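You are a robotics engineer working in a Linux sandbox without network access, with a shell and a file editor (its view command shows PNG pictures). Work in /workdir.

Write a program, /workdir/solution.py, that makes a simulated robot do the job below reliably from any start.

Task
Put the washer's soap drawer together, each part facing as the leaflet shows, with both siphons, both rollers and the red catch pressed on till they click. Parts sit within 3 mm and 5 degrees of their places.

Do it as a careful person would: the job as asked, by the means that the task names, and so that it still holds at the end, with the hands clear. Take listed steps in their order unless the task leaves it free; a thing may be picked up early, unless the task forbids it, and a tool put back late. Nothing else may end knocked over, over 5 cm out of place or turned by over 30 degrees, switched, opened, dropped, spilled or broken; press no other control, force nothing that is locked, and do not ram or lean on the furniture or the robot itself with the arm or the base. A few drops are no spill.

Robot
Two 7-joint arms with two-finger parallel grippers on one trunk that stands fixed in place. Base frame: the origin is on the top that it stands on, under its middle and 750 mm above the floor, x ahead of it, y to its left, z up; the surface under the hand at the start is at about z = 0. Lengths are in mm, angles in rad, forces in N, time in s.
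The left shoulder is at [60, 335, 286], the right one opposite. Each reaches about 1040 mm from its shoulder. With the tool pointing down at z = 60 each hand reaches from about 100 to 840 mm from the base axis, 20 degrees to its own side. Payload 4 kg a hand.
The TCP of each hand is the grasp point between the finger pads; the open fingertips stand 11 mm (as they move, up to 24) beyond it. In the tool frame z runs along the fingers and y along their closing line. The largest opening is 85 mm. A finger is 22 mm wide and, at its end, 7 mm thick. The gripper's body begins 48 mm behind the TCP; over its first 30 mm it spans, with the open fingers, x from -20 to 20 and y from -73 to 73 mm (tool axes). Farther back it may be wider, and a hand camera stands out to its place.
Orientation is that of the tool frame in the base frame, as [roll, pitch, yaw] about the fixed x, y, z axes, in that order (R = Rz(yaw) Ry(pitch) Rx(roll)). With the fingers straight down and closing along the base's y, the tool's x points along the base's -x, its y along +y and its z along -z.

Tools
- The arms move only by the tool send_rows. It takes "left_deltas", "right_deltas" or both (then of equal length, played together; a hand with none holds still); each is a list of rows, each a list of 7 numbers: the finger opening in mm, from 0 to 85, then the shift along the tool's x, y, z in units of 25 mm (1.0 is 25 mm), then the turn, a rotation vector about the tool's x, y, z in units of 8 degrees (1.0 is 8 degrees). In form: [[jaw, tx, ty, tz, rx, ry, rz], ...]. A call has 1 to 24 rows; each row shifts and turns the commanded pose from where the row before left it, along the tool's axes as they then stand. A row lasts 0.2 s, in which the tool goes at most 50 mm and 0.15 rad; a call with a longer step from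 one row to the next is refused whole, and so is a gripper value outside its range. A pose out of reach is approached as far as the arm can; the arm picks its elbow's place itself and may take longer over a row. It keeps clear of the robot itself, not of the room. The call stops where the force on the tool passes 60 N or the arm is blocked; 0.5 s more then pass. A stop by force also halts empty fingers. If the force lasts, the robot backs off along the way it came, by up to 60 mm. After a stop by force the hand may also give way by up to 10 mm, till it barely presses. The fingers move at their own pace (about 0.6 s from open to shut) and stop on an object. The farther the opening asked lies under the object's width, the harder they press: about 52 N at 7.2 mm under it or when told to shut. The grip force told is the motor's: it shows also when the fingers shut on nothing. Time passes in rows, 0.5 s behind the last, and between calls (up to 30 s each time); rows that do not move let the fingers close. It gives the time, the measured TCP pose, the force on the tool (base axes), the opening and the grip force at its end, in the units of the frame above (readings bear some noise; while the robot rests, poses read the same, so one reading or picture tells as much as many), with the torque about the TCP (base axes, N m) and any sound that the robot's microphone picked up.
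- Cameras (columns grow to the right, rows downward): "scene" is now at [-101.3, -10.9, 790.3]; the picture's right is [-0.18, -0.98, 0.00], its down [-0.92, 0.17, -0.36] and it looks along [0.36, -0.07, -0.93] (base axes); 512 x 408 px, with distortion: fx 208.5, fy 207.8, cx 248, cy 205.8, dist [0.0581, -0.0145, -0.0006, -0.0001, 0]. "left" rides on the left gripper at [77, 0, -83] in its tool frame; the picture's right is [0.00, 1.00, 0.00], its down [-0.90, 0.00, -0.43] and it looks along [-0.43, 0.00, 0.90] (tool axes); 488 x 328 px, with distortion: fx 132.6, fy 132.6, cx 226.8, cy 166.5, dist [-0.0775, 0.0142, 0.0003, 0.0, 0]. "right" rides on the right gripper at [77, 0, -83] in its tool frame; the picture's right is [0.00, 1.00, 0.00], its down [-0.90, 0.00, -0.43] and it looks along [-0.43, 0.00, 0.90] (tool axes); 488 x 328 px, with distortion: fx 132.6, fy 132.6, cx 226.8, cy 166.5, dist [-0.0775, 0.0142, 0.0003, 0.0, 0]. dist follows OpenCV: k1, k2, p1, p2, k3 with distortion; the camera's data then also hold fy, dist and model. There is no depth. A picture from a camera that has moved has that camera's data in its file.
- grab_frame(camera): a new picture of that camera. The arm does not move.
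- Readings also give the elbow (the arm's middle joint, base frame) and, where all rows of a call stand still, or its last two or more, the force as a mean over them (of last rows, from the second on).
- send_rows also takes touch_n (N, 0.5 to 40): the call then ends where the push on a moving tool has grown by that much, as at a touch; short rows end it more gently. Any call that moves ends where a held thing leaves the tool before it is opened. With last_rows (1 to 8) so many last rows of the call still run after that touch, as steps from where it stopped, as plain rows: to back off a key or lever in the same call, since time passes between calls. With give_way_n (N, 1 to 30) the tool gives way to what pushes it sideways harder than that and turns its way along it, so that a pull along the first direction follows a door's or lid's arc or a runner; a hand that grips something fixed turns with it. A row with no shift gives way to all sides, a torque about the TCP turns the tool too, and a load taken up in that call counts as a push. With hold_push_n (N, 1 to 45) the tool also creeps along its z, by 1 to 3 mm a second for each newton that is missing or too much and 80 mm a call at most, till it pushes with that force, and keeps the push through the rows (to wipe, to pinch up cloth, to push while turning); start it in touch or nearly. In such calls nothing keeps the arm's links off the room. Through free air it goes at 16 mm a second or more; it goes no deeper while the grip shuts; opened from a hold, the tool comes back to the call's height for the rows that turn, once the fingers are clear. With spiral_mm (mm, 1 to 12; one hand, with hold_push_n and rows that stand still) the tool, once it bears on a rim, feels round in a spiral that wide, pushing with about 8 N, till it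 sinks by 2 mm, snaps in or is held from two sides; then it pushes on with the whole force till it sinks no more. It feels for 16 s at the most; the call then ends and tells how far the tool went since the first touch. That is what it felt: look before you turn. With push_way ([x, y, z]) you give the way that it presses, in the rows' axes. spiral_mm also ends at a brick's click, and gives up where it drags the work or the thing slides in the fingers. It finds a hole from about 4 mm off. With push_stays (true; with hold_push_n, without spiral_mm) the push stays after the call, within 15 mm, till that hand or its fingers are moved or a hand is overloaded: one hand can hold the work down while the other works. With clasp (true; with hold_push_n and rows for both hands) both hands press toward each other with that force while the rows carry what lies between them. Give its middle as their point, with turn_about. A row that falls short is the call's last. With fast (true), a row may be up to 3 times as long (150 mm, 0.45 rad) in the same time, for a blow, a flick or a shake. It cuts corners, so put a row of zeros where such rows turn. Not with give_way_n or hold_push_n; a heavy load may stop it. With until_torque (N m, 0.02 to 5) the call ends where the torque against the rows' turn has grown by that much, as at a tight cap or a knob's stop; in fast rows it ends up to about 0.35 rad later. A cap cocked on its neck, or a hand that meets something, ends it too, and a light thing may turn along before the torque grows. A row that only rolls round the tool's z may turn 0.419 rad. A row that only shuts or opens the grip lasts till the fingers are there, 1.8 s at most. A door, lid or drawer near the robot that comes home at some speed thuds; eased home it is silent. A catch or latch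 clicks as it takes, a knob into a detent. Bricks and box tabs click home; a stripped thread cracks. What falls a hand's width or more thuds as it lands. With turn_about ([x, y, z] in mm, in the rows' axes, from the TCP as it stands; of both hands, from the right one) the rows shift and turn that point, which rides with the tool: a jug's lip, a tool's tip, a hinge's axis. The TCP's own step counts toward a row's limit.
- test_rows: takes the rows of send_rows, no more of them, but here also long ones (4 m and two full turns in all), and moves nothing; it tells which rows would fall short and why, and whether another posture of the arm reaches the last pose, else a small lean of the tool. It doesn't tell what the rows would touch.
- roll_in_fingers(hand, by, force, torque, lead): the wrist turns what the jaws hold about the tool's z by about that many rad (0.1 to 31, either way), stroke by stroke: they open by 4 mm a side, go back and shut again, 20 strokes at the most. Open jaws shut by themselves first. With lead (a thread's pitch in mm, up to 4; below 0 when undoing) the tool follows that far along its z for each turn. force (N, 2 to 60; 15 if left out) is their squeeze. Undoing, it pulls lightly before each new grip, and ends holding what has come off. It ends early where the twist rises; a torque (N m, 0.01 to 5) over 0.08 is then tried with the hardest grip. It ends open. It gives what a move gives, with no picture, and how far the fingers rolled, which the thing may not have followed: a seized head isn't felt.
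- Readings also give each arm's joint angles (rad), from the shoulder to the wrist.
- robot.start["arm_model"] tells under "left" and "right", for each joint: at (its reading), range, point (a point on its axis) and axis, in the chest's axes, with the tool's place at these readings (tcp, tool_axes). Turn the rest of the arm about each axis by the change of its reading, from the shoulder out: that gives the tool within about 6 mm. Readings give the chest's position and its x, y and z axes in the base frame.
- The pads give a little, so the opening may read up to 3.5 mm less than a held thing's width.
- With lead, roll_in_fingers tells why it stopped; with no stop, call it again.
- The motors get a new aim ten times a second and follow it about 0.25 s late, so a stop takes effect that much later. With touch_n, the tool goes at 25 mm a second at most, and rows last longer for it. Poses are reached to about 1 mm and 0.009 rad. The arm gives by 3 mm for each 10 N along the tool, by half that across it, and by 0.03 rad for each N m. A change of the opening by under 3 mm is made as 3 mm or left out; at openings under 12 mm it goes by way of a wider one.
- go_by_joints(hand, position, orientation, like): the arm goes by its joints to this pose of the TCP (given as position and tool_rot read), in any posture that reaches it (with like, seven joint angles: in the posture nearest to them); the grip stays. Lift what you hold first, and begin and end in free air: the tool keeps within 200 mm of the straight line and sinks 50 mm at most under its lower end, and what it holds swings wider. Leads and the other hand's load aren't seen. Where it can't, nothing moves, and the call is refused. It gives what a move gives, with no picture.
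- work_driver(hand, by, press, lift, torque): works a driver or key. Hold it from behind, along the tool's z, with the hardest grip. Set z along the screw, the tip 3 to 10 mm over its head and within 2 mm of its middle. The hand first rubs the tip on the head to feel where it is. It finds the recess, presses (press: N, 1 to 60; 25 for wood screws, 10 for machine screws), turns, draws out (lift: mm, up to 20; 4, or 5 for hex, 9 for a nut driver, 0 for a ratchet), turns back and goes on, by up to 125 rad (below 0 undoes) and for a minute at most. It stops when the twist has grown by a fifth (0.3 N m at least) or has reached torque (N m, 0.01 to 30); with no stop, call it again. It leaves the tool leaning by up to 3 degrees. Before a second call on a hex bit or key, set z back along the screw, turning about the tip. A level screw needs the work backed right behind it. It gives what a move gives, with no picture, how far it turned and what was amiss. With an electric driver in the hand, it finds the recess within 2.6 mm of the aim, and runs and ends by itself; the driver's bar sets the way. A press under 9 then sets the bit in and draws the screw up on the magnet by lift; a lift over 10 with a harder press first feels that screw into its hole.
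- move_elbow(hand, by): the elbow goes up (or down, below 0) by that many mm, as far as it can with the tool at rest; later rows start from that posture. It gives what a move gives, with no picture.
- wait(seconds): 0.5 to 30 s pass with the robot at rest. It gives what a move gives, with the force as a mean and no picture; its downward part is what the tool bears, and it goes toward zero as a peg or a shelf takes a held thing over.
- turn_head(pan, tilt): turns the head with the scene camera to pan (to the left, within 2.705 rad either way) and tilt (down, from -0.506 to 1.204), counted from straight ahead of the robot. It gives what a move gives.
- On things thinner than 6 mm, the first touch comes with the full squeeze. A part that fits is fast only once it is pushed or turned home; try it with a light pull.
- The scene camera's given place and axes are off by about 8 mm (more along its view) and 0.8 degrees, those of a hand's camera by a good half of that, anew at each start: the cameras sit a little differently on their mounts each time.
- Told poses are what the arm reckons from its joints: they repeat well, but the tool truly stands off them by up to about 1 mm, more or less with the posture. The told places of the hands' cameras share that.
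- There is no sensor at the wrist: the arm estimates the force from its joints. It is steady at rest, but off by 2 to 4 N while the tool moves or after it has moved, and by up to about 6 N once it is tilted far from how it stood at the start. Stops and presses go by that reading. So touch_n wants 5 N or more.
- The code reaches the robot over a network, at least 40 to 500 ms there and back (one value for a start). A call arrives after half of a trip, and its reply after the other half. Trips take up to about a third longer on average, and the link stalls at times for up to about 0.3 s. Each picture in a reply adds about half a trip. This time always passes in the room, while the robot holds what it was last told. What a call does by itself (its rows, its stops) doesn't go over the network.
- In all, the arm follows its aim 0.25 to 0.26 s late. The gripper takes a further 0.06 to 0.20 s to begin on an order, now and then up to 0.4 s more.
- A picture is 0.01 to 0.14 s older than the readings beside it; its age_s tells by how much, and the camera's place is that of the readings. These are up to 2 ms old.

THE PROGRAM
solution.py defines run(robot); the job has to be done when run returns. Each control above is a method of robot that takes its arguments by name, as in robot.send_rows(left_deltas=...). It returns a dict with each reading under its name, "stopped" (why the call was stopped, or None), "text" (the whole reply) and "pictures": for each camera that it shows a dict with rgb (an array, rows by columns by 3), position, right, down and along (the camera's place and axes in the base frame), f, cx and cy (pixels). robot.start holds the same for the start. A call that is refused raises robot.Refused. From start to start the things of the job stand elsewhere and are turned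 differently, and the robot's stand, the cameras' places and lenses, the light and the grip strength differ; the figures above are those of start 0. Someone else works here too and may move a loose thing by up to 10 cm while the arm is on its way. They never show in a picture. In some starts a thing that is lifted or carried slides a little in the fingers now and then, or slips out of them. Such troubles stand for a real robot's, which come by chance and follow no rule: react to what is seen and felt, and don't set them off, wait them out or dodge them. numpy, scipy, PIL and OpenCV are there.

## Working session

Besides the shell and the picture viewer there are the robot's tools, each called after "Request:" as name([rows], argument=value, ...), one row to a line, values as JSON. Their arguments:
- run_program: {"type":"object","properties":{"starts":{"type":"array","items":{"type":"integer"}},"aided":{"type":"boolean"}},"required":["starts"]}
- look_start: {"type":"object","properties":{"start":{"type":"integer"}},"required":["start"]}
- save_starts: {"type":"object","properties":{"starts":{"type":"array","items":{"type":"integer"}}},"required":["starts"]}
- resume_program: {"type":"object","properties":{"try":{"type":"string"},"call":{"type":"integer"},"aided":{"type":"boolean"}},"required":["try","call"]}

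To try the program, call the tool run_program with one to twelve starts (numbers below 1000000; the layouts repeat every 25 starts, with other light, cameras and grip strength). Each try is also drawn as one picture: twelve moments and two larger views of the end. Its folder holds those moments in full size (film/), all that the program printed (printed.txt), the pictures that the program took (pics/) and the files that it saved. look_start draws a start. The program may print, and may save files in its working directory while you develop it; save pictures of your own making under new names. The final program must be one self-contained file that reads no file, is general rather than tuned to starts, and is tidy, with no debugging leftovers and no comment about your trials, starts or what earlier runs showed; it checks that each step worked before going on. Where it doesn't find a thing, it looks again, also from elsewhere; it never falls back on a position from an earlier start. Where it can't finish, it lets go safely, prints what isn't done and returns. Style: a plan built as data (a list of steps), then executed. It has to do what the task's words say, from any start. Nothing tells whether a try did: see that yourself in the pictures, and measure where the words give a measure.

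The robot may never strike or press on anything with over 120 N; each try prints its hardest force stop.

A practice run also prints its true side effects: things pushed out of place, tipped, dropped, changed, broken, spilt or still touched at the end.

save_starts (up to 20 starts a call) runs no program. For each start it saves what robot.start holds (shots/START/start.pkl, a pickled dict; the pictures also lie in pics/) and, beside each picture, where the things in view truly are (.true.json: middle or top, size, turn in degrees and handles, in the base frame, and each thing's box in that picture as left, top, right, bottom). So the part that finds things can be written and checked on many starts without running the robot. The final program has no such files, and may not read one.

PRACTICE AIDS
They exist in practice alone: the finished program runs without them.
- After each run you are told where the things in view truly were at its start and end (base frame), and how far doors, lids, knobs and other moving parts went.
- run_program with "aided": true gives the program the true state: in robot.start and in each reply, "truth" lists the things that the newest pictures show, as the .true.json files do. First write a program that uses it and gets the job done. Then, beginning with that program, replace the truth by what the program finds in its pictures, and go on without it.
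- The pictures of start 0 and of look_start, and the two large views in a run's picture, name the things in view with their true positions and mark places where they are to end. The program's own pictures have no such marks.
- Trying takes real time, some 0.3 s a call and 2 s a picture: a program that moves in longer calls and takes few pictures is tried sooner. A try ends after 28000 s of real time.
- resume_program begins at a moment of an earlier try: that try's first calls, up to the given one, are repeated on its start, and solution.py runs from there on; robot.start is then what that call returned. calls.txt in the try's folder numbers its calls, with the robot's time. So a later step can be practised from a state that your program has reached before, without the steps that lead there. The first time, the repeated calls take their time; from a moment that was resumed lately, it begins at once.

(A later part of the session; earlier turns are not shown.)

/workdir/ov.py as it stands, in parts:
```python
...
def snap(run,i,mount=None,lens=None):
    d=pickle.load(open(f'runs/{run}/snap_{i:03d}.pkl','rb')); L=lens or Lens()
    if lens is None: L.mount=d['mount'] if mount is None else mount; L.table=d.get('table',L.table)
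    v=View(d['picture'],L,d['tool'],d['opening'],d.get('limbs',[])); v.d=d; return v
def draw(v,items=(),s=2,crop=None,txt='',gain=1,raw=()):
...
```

```bash
cd /workdir && grep -n 'PRINT\|>> \(take\|fetch\|insert\|set_down\|sight\|back_off\|carry_out\)' runs/036_start503/log.txt | tail -20 | cut -c1-200; grep -v '^\[[0-9]* c[0-9]*\]    ' runs/036_start503/log.txt | grep -n 'front panel' | head -30 | cut -c1-200; cat ov.py fk.py
```

```text
142:[340 c117] >> take bleach cover right  w11.7+9 cost 0.0 tilt 1 from [ 311.1  173.5   12.5 -138.8    1.4]
154:[367 c129] >> insert bleach cover right
178:[398 c149] >> take wide gate left  w4+9 cost 0.0 tilt 0 from [425.1 188.    4.  -88.9   0. ]
189:[417 c160] >> insert wide gate left
206:[444 c173] >> take narrow gate left  w4+9 cost 0.0 tilt 0 from [422.1 280.4   4.  -89.7   0. ]
217:[466 c184] >> insert narrow gate left
233:[489 c196] >> take left roller left  w24+9 cost 1.5 tilt 10 from [ 309.3 -349.8    4.   -91.3    0. ]
245:[516 c208] >> insert left roller left
267:[548 c226] >> take right roller right  w24+9 cost 2.0 tilt 0 from [ 286.4 -558.6    0.    66.1    0. ]
278:[571 c237] >> insert right roller right
301:[605 c256] >> take release catch right  w24+9 cost 0.2 tilt 0 from [ 393.6 -342.6    4.   -83.8    0. ]
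312:[628 c267] >> insert release catch right
334:[659 c285] >> take front panel right  w17.8+9 cost 0.5 tilt 0 from [ 320.6 -429.3    4.     4.9    0. ]
347:[683 c298] >> insert front panel right
349:[686 c299] PRINT front panel: it has slipped out of the fingers
516:[1616 c455] PRINT front panel: the front panel is nowhere to be seen
565:[1851 c494] PRINT front panel: the front panel can't be made out
582:[1894 c501] PRINT not done: front panel
593:[1894 c503] PRINT TRUTH BAD ['front panel']
594:[1894 c503] PRINT sim 1894s real 2161s
17:[136 c30] locate front panel ok v[4, 6, 8] sup 0.92 col 1.16 lin 0.62 shown 0.65 [ 320.6 -429.3    4.     4.9    0. ] err [-0.6 -0.7  0.  -0.  -0.  -0.1] tilt 0
126:[659 c285] >> take front panel right  w17.8+9 cost 0.5 tilt 0 from [ 320.6 -429.3    4.     4.9    0. ]
127:[669 c289] confirm front panel ok v[79, 80] sup 0.94 col 0.97 lin 0.58 shown 0.87 [ 321.1 -429.1    4.     4.9    0. ] err [-0.  -0.5  0.  -0.   0.  -0.1] tilt 0
128:[673 c292] confirm front panel ok v[79, 80, 81] sup 0.93 col 0.77 lin 0.61 shown 0.87 [ 321.  -429.1    4.     4.8    0. ] err [-0.1 -0.6  0.  -0.  -0.  -0.2] tilt 0
129:[683 c298] >> insert front panel right
130:[686 c299] PRINT front panel: it has slipped out of the fingers
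132:[698 c302]   ~~MOVED drawer front panel [322.0, -439.0, 41.0] 5.0 0 -> [485.0, -113.0, 41.0] 90.0 30 [0.0, 83.0]
134:[714 c306] locate front panel NO v[82, 83, 84] sup 0.56 col 1.13 lin 1.24 shown 0.19 [467.9 -84.3  28.7  90.   90. ] err [28.7  6.6 24.7 90.  -0.  -0. ] tilt 30
138:[745 c313] locate front panel ok v[85, 86, 87] sup 0.85 col 1.17 lin 0.69 shown 0.43 [ 309.5  382.3   68.8 -174.7  162.6] err [ 495.3  165.    64.8 -111.4 -122.9   95.3] tilt 30
139:[745 c313] >> size_up front panel
142:[786 c319] locate front panel NO v[88, 89, 90] sup 0.30 col 0.62 lin 0.39 shown 0.81 [203.6 359.9   7.9  86.5  90. ] err [472.9 270.9   3.9 -90.    2.7  -3.5] tilt 30
143:[786 c319] sized front panel upset None
146:[823 c325] locate front panel NO v[91, 92, 93] sup 0.33 col 0.69 lin 0.34 shown 0.81 [201.6 324.2   7.9  92.8  90. ] err [437.2 272.9   3.9 -90.   -2.2   2.8] tilt 30
149:[858 c331] locate front panel NO v[94, 95, 96] sup 0.39 col 0.56 lin 0.39 shown 0.85 [203.5 313.3   7.9  85.8  90. ] err [426.3 271.    3.9 -90.    3.3  -4.2] tilt 30
152:[898 c337] locate front panel NO v[97, 98, 99] sup 0.44 col 0.59 lin 0.41 shown 0.91 [ 385.1  496.7    7.9 -179.7   90. ] err [609.7  89.4   3.9 -69.2 -69.5  90.3] tilt 30
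155:[934 c343] locate front panel NO v[100, 101, 102] sup 0.38 col 0.70 lin 0.44 shown 0.98 [540.6 361.6   7.9  89.4  90. ] err [474.6 -66.1   3.9 -90.    0.5  -0.6] tilt 30
159:[969 c349] locate front panel ok v[103, 104, 105] sup 0.81 col 1.11 lin 0.60 shown 0.43 [ 350.7  378.8   73.1 -174.1  168. ] err [ 491.8  123.8   69.1 -113.3 -126.2   95.9] tilt 30
160:[969 c349] >> size_up front panel
163:[1009 c355] locate front panel NO v[106, 107, 108] sup 0.27 col 0.72 lin 0.32 shown 0.90 [435.6 357.    7.9 -83.6  90. ] err [ 470.    38.9    3.9   -6.9  124.  -173.6] tilt 30
164:[1009 c355] sized front panel upset None
167:[1045 c361] locate front panel NO v[109, 110, 111] sup 0.34 col 0.82 lin 0.34 shown 0.88 [439.7 370.5   7.9 -85.8  90. ] err [ 483.5   34.8    3.9   -4.6  125.1 -175.8] tilt 30
170:[1080 c367] locate front panel NO v[112, 113, 114] sup 0.31 col 0.89 lin 0.27 shown 0.98 [310.3 404.8  28.7   1.7  90. ] err [517.8 164.2  24.7  70.1 -68.  -88.3] tilt 30
172:[1121 c373] locate front panel NO v[115, 116, 117] sup 0.41 col 0.71 lin 0.43 shown 0.89 [ 402.7  497.1    7.9 -179.8   90. ] err [610.1  71.8   3.9 -69.2 -69.4  90.2] tilt 30
175:[1156 c379] locate front panel NO v[118, 119, 120] sup 0.38 col 0.73 lin 0.45 shown 0.98 [540.3 360.8   7.9  88.8  90. ] err [473.8 -65.8   3.9 -90.    1.   -1.2] tilt 30
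179:[1192 c385] locate front panel NO v[121, 122, 123] sup 0.66 col 1.20 lin 0.58 shown 0.43 [ 321.4  318.2   12.  -171.3   10.4] err [431.2 153.1   8.   11.2   3.9  98.7] tilt 30
183:[1232 c391] locate front panel NO v[124, 125, 126] sup 0.53 col 1.15 lin 1.48 shown 0.16 [ 535.2 -166.9    7.9   89.6   90. ] err [-53.9 -60.7   3.9 -90.    0.3  -0.4] tilt 30
186:[1271 c399] locate front panel NO v[127, 128, 129] sup 0.63 col 0.85 lin 0.31 shown 0.56 [ 225.9  376.9    7.9 -178.1   90. ] err [489.9 248.6   3.9 -68.4 -70.7  91.9] tilt 30
189:[1308 c405] locate front panel NO v[130, 131, 132] sup 0.44 col 0.28 lin 0.37 shown 0.55 [ 17.2 106.5  74.  -76.1 180. ] err [ 219.5  457.3   70.    21.8 -178.7 -166.1] tilt 30
192:[1348 c411] locate front panel NO v[133, 134, 135] sup 0.33 col 0.76 lin 0.31 shown 0.94 [436.8 370.4   7.9 -83.9  90. ] err [ 483.4   37.7    3.9   -6.6  124.1 -173.9] tilt 30
195:[1384 c417] locate front panel NO v[136, 137, 138] sup 0.31 col 0.87 lin 0.30 shown 0.95 [305.1 405.   28.7   1.9  90. ] err [518.  169.4  24.7  70.2 -67.9 -88.1] tilt 30
exec(''.join(open(f).read() for f in ('s_kin.py','s_shape.py','s_see.py','s_parts.py','s_arm.py','s_bench.py','s_find.py','s_job.py')))
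import tools,glob,pickle,json,time
np.set_printoptions(suppress=True,precision=2,linewidth=170)
OFF={'soap drawer body':(0,4,30),'release catch':(0,-8,15),'drawer front panel':(0,-10.5,37),'glide roller':(0,0,7),'siphon':(0,0,20),'cover':(0,0,10),'gate':(0,0,37.5)}
NM={'left roller':'glide roller','right roller':'glide roller','front panel':'drawer front panel','drawer body':'soap drawer body','leaflet':'soap drawer leaflet'}
def tp(t):
    if 'leaflet' in t['name']: return flat(*t['centre'][:2],0,t['yaw'])@frame((0,-96.5,0))@LEAFLET_LEAN
    o=[v for k,v in OFF.items() if k in t['name']]
    o=o[0] if o else (0,0,t['centre'][2])
    return flat(*t['centre'],t['yaw'])@frame(-np.array(o,float))
def yaw_of(pose): return np.degrees(np.arctan2(pose[1, 0], pose[0, 0]))
def P(p): return np.r_[p[:3,3],yaw_of(p),lean_of(p)]
def snap(run,i,mount=None,lens=None):
    d=pickle.load(open(f'runs/{run}/snap_{i:03d}.pkl','rb')); L=lens or Lens()
    if lens is None: L.mount=d['mount'] if mount is None else mount; L.table=d.get('table',L.table)
    v=View(d['picture'],L,d['tool'],d['opening'],d.get('limbs',[])); v.d=d; return v
def draw(v,items=(),s=2,crop=None,txt='',gain=1,raw=()):
    im=cv2.resize(np.clip(v.rgb[:,:,::-1]*gain,0,255).astype(np.uint8),None,fx=s,fy=s,interpolation=cv2.INTER_CUBIC)
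    pts=[v.trace(sh,p)[1] for sh,p in items]
    for sh,p in raw:
        c=carry(inv(v.pose)@p,sh.points); pts.append(v.pixels(c[c[:,2]>15]))
    for q in pts:
        for x,y in (q+.5)*s-.5: cv2.circle(im,(int(round(x)),int(round(y))),0 if s<3 else 1,(0,255,0),-1)
    if crop: im=im[crop[1]*s:crop[3]*s,crop[0]*s:crop[2]*s].copy()
    cv2.putText(im,txt,(5,20),0,.6,(0,255,255),2); return im
def around(v,p,r=45):
    x,y=v.project(np.asarray(p,float)); x=int(np.clip(x,r,488-r)); y=int(np.clip(y,r,328-r)); return (x-r,y-r,x+r,y+r)
from ov import *
import dev
class FakeRobot:
    class Refused(Exception): pass
    def __init__(s,start): s.start=start
def bench_at(run,i):
    s=int(run.split('start')[1]); b=Bench(FakeRobot(dev.start(s%25))); v=snap(run,i)
    for t,p in zip([b.body,b.leaflet,*b.trays,*b.parts.values()],v.d['known'].values()): t.pose=p
    return b,v
```

```bash
cd /workdir && cat s_see.py
```

```text
# ---------------------------------------------------------------- pictures and edge fitting

# Tint, coolness and brightness as they differ from the table's (see View.tones), and how much each varies.
# A colour's other looks have names that end in its own.
COLOURS = {
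    "table": ((0, 0, 0), (0.03, 0.12, 0.3)),
    "tray": ((-0.29, 0.17, -0.17), (0.06, 0.13, 0.35)),
    "grey": ((-0.055, 0.28, 0), (0.03, 0.11, 0.45)),
    "paper": ((-0.07, 0.17, 0.48), (0.03, 0.08, 0.18)),
    "slate": ((-0.085, 0.31, -0.35), (0.045, 0.085, 0.25)),
    "black": ((-0.07, 0.25, -1.15), (0.09, 0.16, 0.35)),
    "blue": ((-0.3, 0.85, -0.3), (0.13, 0.17, 0.4)),
    "yellow": ((-0.4, -0.8, -0.1), (0.15, 0.4, 0.4)),
    "shining yellow": ((-0.21, 0.18, 0.58), (0.035, 0.13, 0.25)),
    "red": ((0.72, 0.07, -0.6), (0.22, 0.18, 0.4)),
    "green": ((-0.85, 0.2, -0.45), (0.22, 0.16, 0.35)),
}
DAYLIGHT = np.array([-0.06, 0.17, 0.38])    # what light from a window adds; it can make the table as cool as slate
GLARE = 240
BLURS = (5, 5, 5, 3, 3, 3, 3, 2, 2, 2)
TABLE = np.array([(x, y, 0.0) for x in range(20, 800, 6) for y in range(-720, 720, 6)])


class Lens:
    """What is learnt about one hand camera: how it sits on its mount, how it shows the table, and how clearly."""

    def __init__(self):
        self.mount = np.zeros(6)
        self.table = np.zeros(3)
        self.clarity = 1.0

    def learn_table(self, views, others):
        """Takes the commonest warm tone in front of the robot as the table's."""
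        ground = TABLE[(np.abs(TABLE - (300, 0, 0)) < (200, 550, 1)).all(1)]
        tones = np.concatenate([view.sample(view.tones, view.project(ground[view.shows(ground, others)])[:, None])[:, 0]
                                for view in views])
        self.table = np.percentile(tones, (85, 15, 50), axis=0).diagonal()
        for _ in range(5):
            self.table = np.median(tones[unlikeness(tones - self.table, "table") < 8], 0)


def unlikeness(tones, colour, daylit=False):
    """How far tones are from a colour, in squared spreads; if `daylit`, as much daylight as fits is allowed for."""
    middle, spread = COLOURS[colour]
    off, way = (tones - middle) / spread, DAYLIGHT / spread
    return dot(off, off) - daylit * np.maximum(off @ way, 0) ** 2 / (1 + way @ way)


class View:
    """One picture of a hand camera, with the hand's state and the balls that enclose the arms at that time."""

    def __init__(self, picture, lens, tool, opening, limbs):
        self.rgb = np.asarray(picture["rgb"], np.float32)
        axes = np.stack([picture["right"], picture["down"], picture["along"]], 1)
        self.told = frame(picture["position"], Rotation.from_matrix(axes).as_matrix())
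        self.focal = np.array([picture["f"], picture.get("fy", picture["f"])])
        self.centre = np.array([picture["cx"], picture["cy"]])
        self.dist = np.array(picture.get("dist", np.zeros(5)), float)
        self.lens, self.tool, self.opening, self.limbs = lens, tool, opening, limbs

    def tones(self):
        """Each pixel's tint (green to red), coolness (yellow to blue) and brightness, as logarithms."""
        mix = np.array([[1, -1.45, 0.45], [0, -1, 1], [1 / 3, 1 / 3, 1 / 3]], np.float32)
        return np.log(cv2.GaussianBlur(self.rgb, None, 0.8) + 6) @ mix.T

    def grain(self):
        """Each pixel's edge strength, times the cosine and the sine of twice the edge's direction."""
        image = np.sqrt(cv2.GaussianBlur(self.rgb, None, 0.9) + 10)
        dx, dy = cv2.Sobel(image, -1, 1, 0) / 8, cv2.Sobel(image, -1, 0, 1) / 8
        grain = np.stack([dot(dx, dx) - dot(dy, dy), 2 * dot(dx, dy)], -1)
        return grain / (np.linalg.norm(grain, axis=2, keepdims=True) + 0.09)

    def rays(self):
        """The directions of every second pixel, in the camera's frame."""
        pixels = np.mgrid[:self.rgb.shape[0]:2, :self.rgb.shape[1]:2][::-1].reshape(2, -1).T
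        plain = cv2.undistortPoints(((pixels - self.centre) / self.focal)[:, None], np.eye(3), self.dist)[:, 0]
        return unit(np.c_[plain, np.ones(len(plain))])

    @property
    def pose(self):
        return self.told @ nudge(self.lens.mount)

    def pixels(self, points):
        """Pixel places of points given in the camera's frame."""
        depth = np.maximum(points[..., 2], 1e-3)
        x, y = np.clip(points[..., 0] / depth, -3, 3), np.clip(points[..., 1] / depth, -3, 3)
        k1, k2, p1, p2, k3 = self.dist.tolist()
        r2 = x * x + y * y
        radial = 1 + r2 * (k1 + r2 * (k2 + r2 * k3))
        bent = np.stack([x * radial + 2 * p1 * x * y + p2 * (r2 + 2 * x * x),
                         y * radial + p1 * (r2 + 2 * y * y) + 2 * p2 * x * y], -1)
        return bent * self.focal.astype(bent.dtype) + self.centre.astype(bent.dtype)

    def project(self, points):
        return self.pixels(carry(inv(self.pose), points))

    def hidden(self, points, others, grow=0.8):
        """Which points lie behind the robot or one of the other things."""
        eye = self.pose[:3, 3]
        rays, lengths = unit(points - eye), np.linalg.norm(points - eye, axis=1)

        def meets(centre, radius):
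            along = rays @ (centre - eye)
            nearest = np.clip(along, 0, lengths)
            return ((centre - eye) ** 2).sum() - nearest * (2 * along - nearest) < radius ** 2

        hidden = np.zeros(len(points), bool)
        for centre, radius in self.limbs:
            hidden |= meets(centre, radius)
        for shape, pose in [(hand_shape(round(self.opening)), self.tool), *FIXTURES, *others]:
            near = ~hidden & meets(carry(pose, shape.middle), shape.radius + grow + 1)
            if near.any():
                hidden[near] = shape.hides(carry(inv(pose), points[near]), carry(inv(pose), eye), grow)
        return hidden

    def shows(self, points, others):
        seen = carry(inv(self.pose), points)
        pixels = self.pixels(seen)
        shown = (seen[:, 2] > 20) & ((pixels > 4) & (pixels < np.array(self.rgb.shape[1::-1]) - 5)).all(1)
        shown[shown] = ~self.hidden(points[shown], others)
        return shown

    def evidence(self, colour, others):
        """Two maps, blank on the robot and the other things: the colour's likeness, and the grain by blur.

        The likeness is 1 where the colour shows, -1 on the table or a tray, and about 0 in glare.
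        """
        eye, rays = self.pose[:3, 3], self.rays @ self.pose[:3, :3].T
        rows, columns, _ = self.rgb.shape
        clear = ~self.hidden(eye + rays * (eye[2] / np.maximum(-rays[:, 2], 0.1))[:, None], others, 2)
        clear = clear.reshape((rows + 1) // 2, -1).repeat(2, 0).repeat(2, 1)[:rows, :columns]
        tones, daylit = self.tones - self.lens.table, colour == "slate"
        ground = np.min([unlikeness(tones, name, daylit) for name in ("table", "tray") if name != colour], 0)
        own = np.min([unlikeness(tones, name, daylit) for name in COLOURS if name.endswith(colour)], 0)
        likeness = np.clip((np.minimum(ground, 11) - own) / 4, np.where(ground < 11, -1, -0.4), 1)
        likeness = np.where(self.rgb.max(2) > GLARE, np.maximum(likeness, 0.1), likeness)
        grains = {}
        for blur in set(BLURS):
            grain = cv2.GaussianBlur(self.grain * clear[..., None], None, blur) * (1 + blur ** 2 / 2) ** 0.5
            grains[blur] = grain / np.maximum(1, np.linalg.norm(grain, axis=2, keepdims=True))
        return np.float32(likeness * clear), grains

    def trace(self, shape, pose, others=()):
        """The shape's visible edge points: camera-frame places, pixels, pixel normals, slopes and kinds.

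        A slope tells how many pixels the edge moves outward as its point moves by 1 mm along each camera axis.
        """
        camera = self.pose
        points, along, outward, kinds = shape.outline((inv(pose) @ camera)[:3, 3], self.focal[0])
        to_camera = inv(camera) @ pose
        keep = self.shows(carry(pose, points), others) & (carry(pose, points)[:, 2] > -1.5)
        seen, turn = carry(to_camera, points[keep]), to_camera[:3, :3]
        pixels = self.pixels(seen)
        along, outward = along[keep] @ turn.T, outward[keep] @ turn.T
        across = unit(np.cross(seen, along))
        across *= np.where((across * outward).sum(1) < 0, -1, 1)[:, None]
        tangent = unit(self.pixels(seen + 0.1 * along) - pixels)
        normals = tangent[:, ::-1] * (1, -1)
        gain = ((self.pixels(seen + 0.1 * across) - pixels) * normals).sum(1) / 0.1
        return seen, pixels, normals * np.sign(gain)[:, None], across * np.abs(gain)[:, None], kinds[keep]

    def sample(self, image, pixels, mode=cv2.INTER_LINEAR):
        return cv2.remap(image, pixels.astype(np.float32), None, mode) if pixels.size else np.zeros((0, 1, 3))

    def edges_near(self, pixels, normals, light_inside, window):
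        """Offset (px, outward) and contrast of the likeliest edge within the window round each point."""
        step = 0.25 if window < 3 else 0.5
        lag = round(1 / step)
        offsets = np.arange(-window - 1, window + 1.01, step)
        line = pixels[:, None] + offsets[:, None] * normals[:, None]
        aside = (normals[:, ::-1] * (1, -1))[:, None]
        profile = sum(self.sample(self.rgb, line + k * aside, cv2.INTER_CUBIC) for k in (-1.2, 0, 1.2)) / 3
        change = profile[:, lag:] - profile[:, :-lag]
        offsets = offsets[:-lag] + 0.5
        size = np.sqrt((change ** 2).sum(2))
        peaks = (size[:, 1:-1] >= size[:, :-2]) & (size[:, 1:-1] > size[:, 2:])
        peaks &= ~light_inside[:, None] | (change[:, 1:-1].sum(2) < 0)
        contrast = size / np.sqrt(profile.mean((1, 2)) + 10)[:, None]
        merit = peaks * np.minimum(contrast[:, 1:-1], 4) * np.exp(-0.5 * (offsets[1:-1] / (0.6 * window)) ** 2)
        rows, best = np.arange(len(pixels)), merit.argmax(1) + 1
        before, top, after = (size[rows, best + k] for k in (-1, 0, 1))
        fine = 0.5 * step * (before - after) / np.minimum(before - 2 * top + after, -1e-6)
        found = merit.max(1) > 0
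        return np.where(found, offsets[best] + fine, 0), found * contrast[rows, best]


FREE = np.array([20.0, 20, 20, 20, 20, 20])
STANDING = np.array([20.0, 20, 0.05, 0.02, 0.02, 20])
MOUNT_SPREAD = np.array([5.0, 5, 5, 0.5, 0.5, 0.5])
NARROW = (3, 2, 1.5, 1.5)
WIDE = (8, 6, 5, 4, *NARROW)
WIDEST = (24, 20, 16, 14, 12, 10, 8, *WIDE)


def fit(shape, pose, views, spread, windows=NARROW, others=(), pivot=None, calibrate=False):
    """Moves a shape till its edges lie on those in the pictures; gives the pose and the share that matches.

    `spread` tells how far (mm, degrees) it may be off along and about the axes of `pivot`.
    With `calibrate`, the mount of the views' camera is fitted too.
    """
    pivot = pose @ frame(shape.middle) if pivot is None else pivot
    start, change, support = inv(pivot) @ pose, np.zeros(6), 0.0
    lens = views[0].lens
    spread = np.r_[spread, MOUNT_SPREAD if calibrate else np.full(6, 1e-4)]
    for window in windows:
        normal = np.diag(1 / spread ** 2)
        pull = -normal @ np.r_[change, lens.mount * calibrate]
        matched = count = 0
        for view in views:
            seen, pixels, normals, slopes, kinds = view.trace(shape, pose, others)
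            if len(seen) < 4:
                continue
            offsets, contrast = view.edges_near(pixels, normals, kinds > 1, window)
            weights = np.clip(contrast / 0.5 - 0.8, 0, 1) / (1 + (offsets / (0.3 * window)) ** 2)
            to_pivot = inv(pivot @ nudge(change)) @ view.pose
            local = slopes @ to_pivot[:3, :3].T
            rows = np.c_[local, np.radians(np.cross(carry(to_pivot, seen), local)),
                         -slopes, -np.radians(np.cross(seen, slopes))]
            normal += (rows * weights[:, None]).T @ rows
            pull += rows.T @ (weights * offsets)
            matched += ((contrast > 0.55) & (np.abs(offsets) < 0.8)).sum() / view.lens.clarity
            count += len(seen)
        step = np.linalg.solve(normal, pull)
        change = change + step[:6]
        if calibrate:
            lens.mount = lens.mount + step[6:]
        pose, support = pivot @ nudge(change) @ start, matched / max(count, 12)
    return pose, support


def agreement(shape, poses, maps, blur=2, most=400):
    """Three shares for each pose: the colour fills the outline and ends there; edges run along it; it shows."""
    chance = np.random.default_rng(0)
    points, normals = (np.float32(values) for values in shape.skin)
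    pick = chance.permutation(len(points))[:most]
    points = np.r_[points[pick], 1.2 * points[pick] - 0.2 * np.float32(shape.middle)]
    normals, inside = np.tile(normals[pick], (2, 1)), np.arange(len(points)) < len(pick)
    edges = np.float32(shape.open_edges[chance.permutation(len(shape.open_edges))[:2 * most]])
    colour = shown = area = lined = length = 0
    for view, likeness, grains in maps:
        local = np.float32(inv(view.pose) @ poses)
        turn, shift = local[:, :3, :3].transpose(0, 2, 1), local[:, None, :3, 3]
        seen = points @ turn + shift
        shares = np.maximum(-dot(normals @ turn, seen), 0) / dot(seen, seen) ** 1.5
        values = view.sample(likeness, view.pixels(seen))
        colour += (shares * values) @ np.where(inside, 2, -1.44)
        shown += (shares * (values != 0)) @ inside
        area += shares @ inside
        seen = edges[:, :3] @ turn + shift
        pixels = view.pixels(seen)
        dx, dy = unit(view.pixels(seen + edges[:, 3:6] @ turn) - pixels).transpose(2, 0, 1)
        side, cap = (dot(faces @ turn, unit(seen)) for faces in (edges[:, 6:9], edges[:, 9:12]))
        facing = np.where(edges[:, 9:12].any(1), np.minimum(side, cap) < 0, np.abs(side) < 0.2)
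        shares = facing / dot(seen, seen) ** 0.5
        lined += dot(shares, dot(view.sample(grains[blur], pixels), np.stack([dy * dy - dx * dx, -2 * dx * dy], -1)))
        length += shares.sum(1)
    return np.minimum(colour, 1.5 * shown) / area, lined / length, shown / area


def merit(shape, poses, maps, blur=2, most=400):
    """One figure for each pose; the larger a thing is, the more its edges count against its colour."""
    colour, lined, _ = agreement(shape, poses, maps, blur, most)
    return colour + (0.7 + shape.radius / 50) * lined


def placed(shape, rest, states):
    """Poses for rows of x and y of the shape's middle, the height of its foot and its yaw."""
    poses = np.tile(np.eye(4), (len(states), 1, 1))
    poses[:, :3, :3] = Rotation.from_euler("z", states[:, 3], degrees=True).as_matrix()
    poses[:, :3, 3] = states[:, :3]
    return poses @ frame(-np.r_[carry(rest, shape.middle)[:2], foot_of(shape, rest)]) @ rest


def search(shape, maps, rest, heights, ground, yaws, count):
    """The likeliest few poses of a shape that rests above the ground points, with its foot within the heights."""
    chance = np.random.default_rng(0)
    above = ground + (0, 0, np.mean(heights) + np.ptp(carry(rest, shape.points)[:, 2]) / 2)
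    votes = sum(view.sample(likeness, view.project(above)[:, None])[:, 0] for view, likeness, _ in maps)
    votes = np.maximum(votes / votes.max(initial=0.1), 0).astype(float) ** 2 + 0.002
    spots = chance.choice(ground[:, :2], 1200 * count, p=votes / votes.sum())
    states = np.c_[spots, chance.uniform(*heights, len(spots)), chance.uniform(*yaws, len(spots))]
    scores = merit(shape, placed(shape, rest, states), maps, BLURS[0], 50)
    states = distinct(states[np.argsort(-scores)], shape.radius / 5, 15 * count)
    scales = (20 + shape.radius / 3, 20 + shape.radius / 3, 12, 50)
    for stride, blur in zip(np.geomspace(0.25, 0.03, len(BLURS)), BLURS):
        steps = chance.normal(size=(len(states), 14, 4)) * stride * scales
        steps[:, 0] = 0
        tries = states[:, None] + steps
        tries[..., 2] = np.clip(tries[..., 2], *heights)
        tries[..., 3] = yaws[0] + (tries[..., 3] - yaws[0]) % np.ptp(yaws)
        scores = merit(shape, placed(shape, rest, tries.reshape(-1, 4)), maps, blur, 150).reshape(len(states), -1)
        states = tries[np.arange(len(states)), scores.argmax(1)][np.argsort(-scores.max(1))]
        states = distinct(states, shape.radius / 8, max(2 * count, int(0.8 * len(states))))
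    return list(placed(shape, rest, states[:count]))


def distinct(states, distance, count):
    """The first so many states that differ from those before them."""
    keys = np.c_[states[:, :2] / distance, np.cos(np.radians(states[:, 3])) * 3, np.sin(np.radians(states[:, 3])) * 3]
    kept, free = [], np.ones(len(states), bool)
    while free.any() and len(kept) < count:
        kept.append(free.argmax())
        free &= np.linalg.norm(keys - keys[kept[-1]], axis=1) > 1
    return states[kept]
```

```bash
cd /workdir && cat > q1.py <<'E'
from ov import *
import sys
run=sys.argv[1]
ims=[draw(snap(run,int(i)),s=2,txt=i) for i in sys.argv[2:]]
if len(ims)%2: ims.append(0*ims[0])
cv2.imwrite('o.png',np.vstack([np.hstack(ims[k:k+2]) for k in range(0,len(ims),2)]))
E
OMP_NUM_THREADS=1 python q1.py 036_start503 82 83 84 125; sed -n 340,356p runs/036_start503/log.txt | cut -c1-220
```

```text
[673 c292] confirm front panel ok v[79, 80, 81] sup 0.93 col 0.77 lin 0.61 shown 0.87 [ 321.  -429.1    4.     4.8    0. ] err [-0.1 -0.6  0.  -0.  -0.  -0.2] tilt 0
[676 c293]    r {'touch_n': 8} at [ 321.9 -448.9   77.4] F [-0.4 -0.9  1.3] w 26.4 g 0.2 
[678 c294]    r  at [ 323.8 -449.4   78.1] F [ 0.3 -1.3  0.3] w 26.4 g 0.0 
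[679 c295]    r  at [ 322.6 -449.3   77.7] F [-0.2 -0.5  0.2] w 26.4 g 0.1 
[680 c296]    r  at [ 322.6 -449.3   77.7] F [-0.1 -0.4  0.3] w 18.2 g 64.0 
[681 c297]    r  at [ 322.9 -449.    97.8] F [ 0.5 -0.1 -1.8] w 18.2 g 63.0 
[683 c298]    r  at [ 322.2 -448.3  185.7] F [ 0.8 -1.2 -1.6] w 18.2 g 63.9 
[683 c298] >> insert front panel right
[686 c299]    rJ  at [ 454.8 -106.7  186.6] F [ 1.3 -2.  -0.1] w 0.0 g 51.0 ['heard: thud', 'stopped (right hand): the held thing left the tool; the commanded pose is now the measured one']
[686 c299] PRINT front panel: it has slipped out of the fingers
[688 c300]    r  at [ 454.8 -107.5  186.3] F [ 0.9 -1.5  0.1] w 26.7 g 0.0 
[688 c300] >> look_round
[698 c301]    rJ  at [434.2 -94.3 199.6] F [ 0.6 -0.4 -0.2] w 26.7 g 0.2 
[698 c302]   ~~MOVED drawer front panel [322.0, -439.0, 41.0] 5.0 0 -> [485.0, -113.0, 41.0] 90.0 30 [0.0, 83.0]
[706 c303]    rJ  at [ 424.8 -112.4  200. ] F [-0.4 -0.9  0.2] w 26.7 g 0.0 
[714 c305]    rJ  at [ 445.4 -112.1  200. ] F [ 0.3 -2.   1. ] w 26.7 g 0.0 
[714 c306] confirm drawer body ok v[82, 83, 84] sup 0.90 col 1.08 lin 0.76 shown 0.57 [ 310.5 -101.5    0.    90.9    0. ] err [-0.6  0.5  0.   0.  -0.  -0.1] tilt 0
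```

View /workdir/o.png

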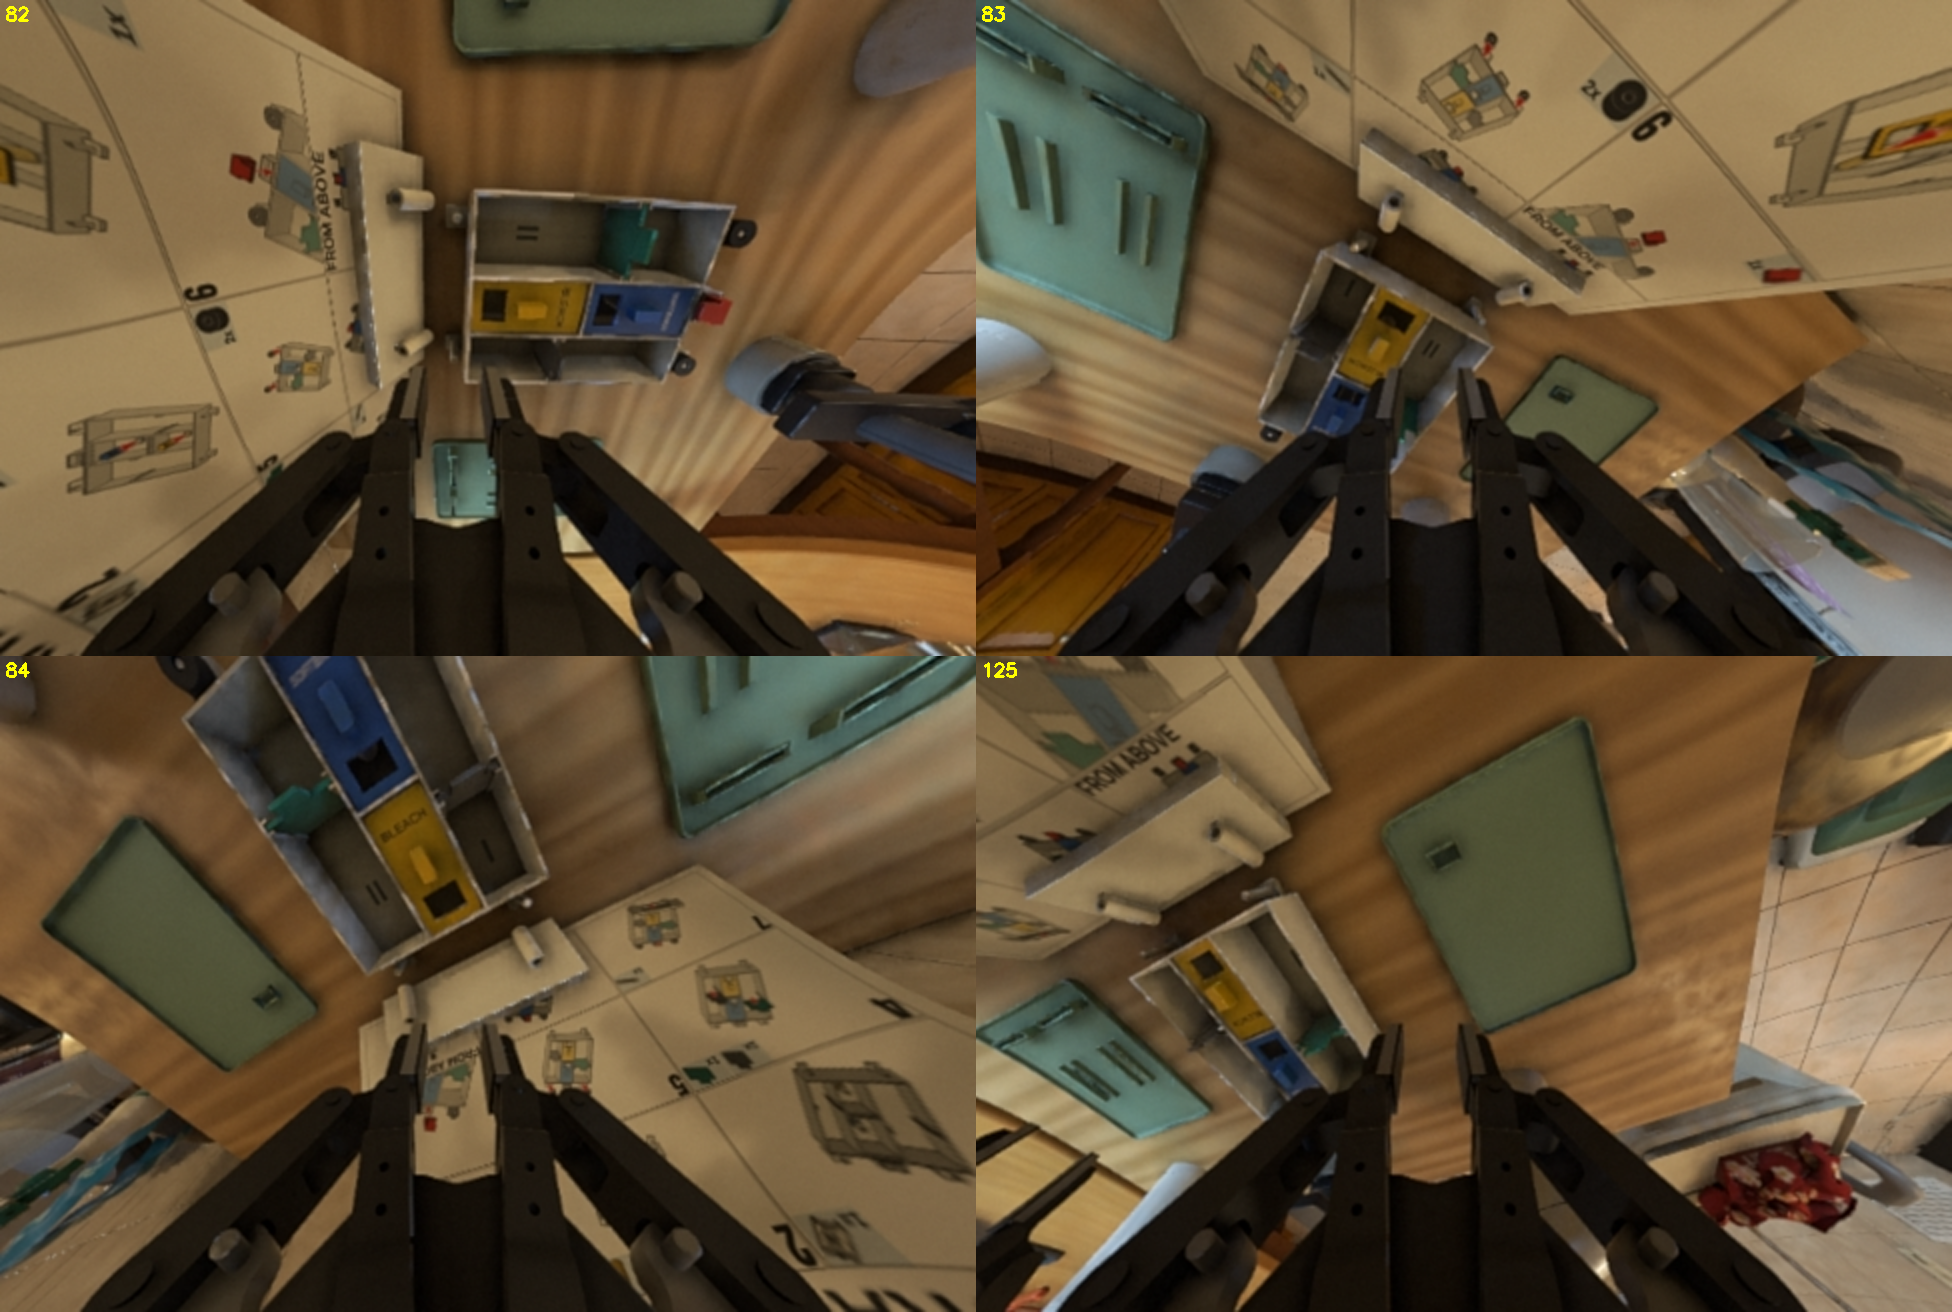

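```bash
cd /workdir && ls runs | sed 's/_start.*//' | sort | uniq -c | tr '\n' ' '; echo; for d in runs/0{1,2,3}*; do if grep -q "slipped\|isn't in the fingers" $d/printed.txt 2>/dev/null; then echo "$(basename $d): $(grep "slipped\|isn't in the" $d/printed.txt | cut -c1-40 | tr '\n' ';') => $(grep -h 'TRUTH\|not done\|^done' $d/printed.txt | tr '\n' ' ' | cut -c1-80)"; fi; done
```

```text
      1 002       1 004       1 005       1 006       1 007       2 008       1 009       1 010       1 011       1 012       8 013       4 014       1 015       1 016       1 017       4 018      12 019       1 020       4 021      12 022       1 023       8 024       2 025      12 026      12 032       4 033      12 035      12 036 
019_start2: narrow gate: the narrow gate isn't in th;right roller: the right roller isn't in ; => not done: softener cover TRUTH BAD ['softener cover'] 
019_start7: front panel: the front panel isn't in th; => done TRUTH OK [] 
019_start9: wide gate: the wide gate isn't in the fi; => done TRUTH OK [] 
021_start15: right roller: it isn't in the fingers; => done TRUTH OK [] 
022_start27: wide gate: it isn't in the fingers;wide gate: it isn't in the fingers; => done TRUTH OK [] 
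022_start29: front panel: it isn't in the fingers; => done TRUTH OK [] 
022_start30: wide gate: it isn't in the fingers; => done TRUTH OK [] 
025_start0: narrow gate: it isn't in the fingers; => not done: narrow gate TRUTH BAD ['narrow gate', 'right roller flipped'] 
026_start52: wide gate: it has slipped out of the fin; => done TRUTH OK [] 
032_start319: narrow gate: it isn't in the fingers;narrow gate: it isn't in the fingers; => done 
033_start306: narrow gate: it has slipped out of the f;narrow gate: it isn't in the fingers; => done TRUTH OK [] 
036_start221: softener cover: it isn't in the fingers; => done TRUTH OK [] 
036_start290: softener siphon: it has slipped out of t; => done TRUTH OK [] 
036_start503: front panel: it has slipped out of the f; => not done: front panel TRUTH BAD ['front panel'] 
```

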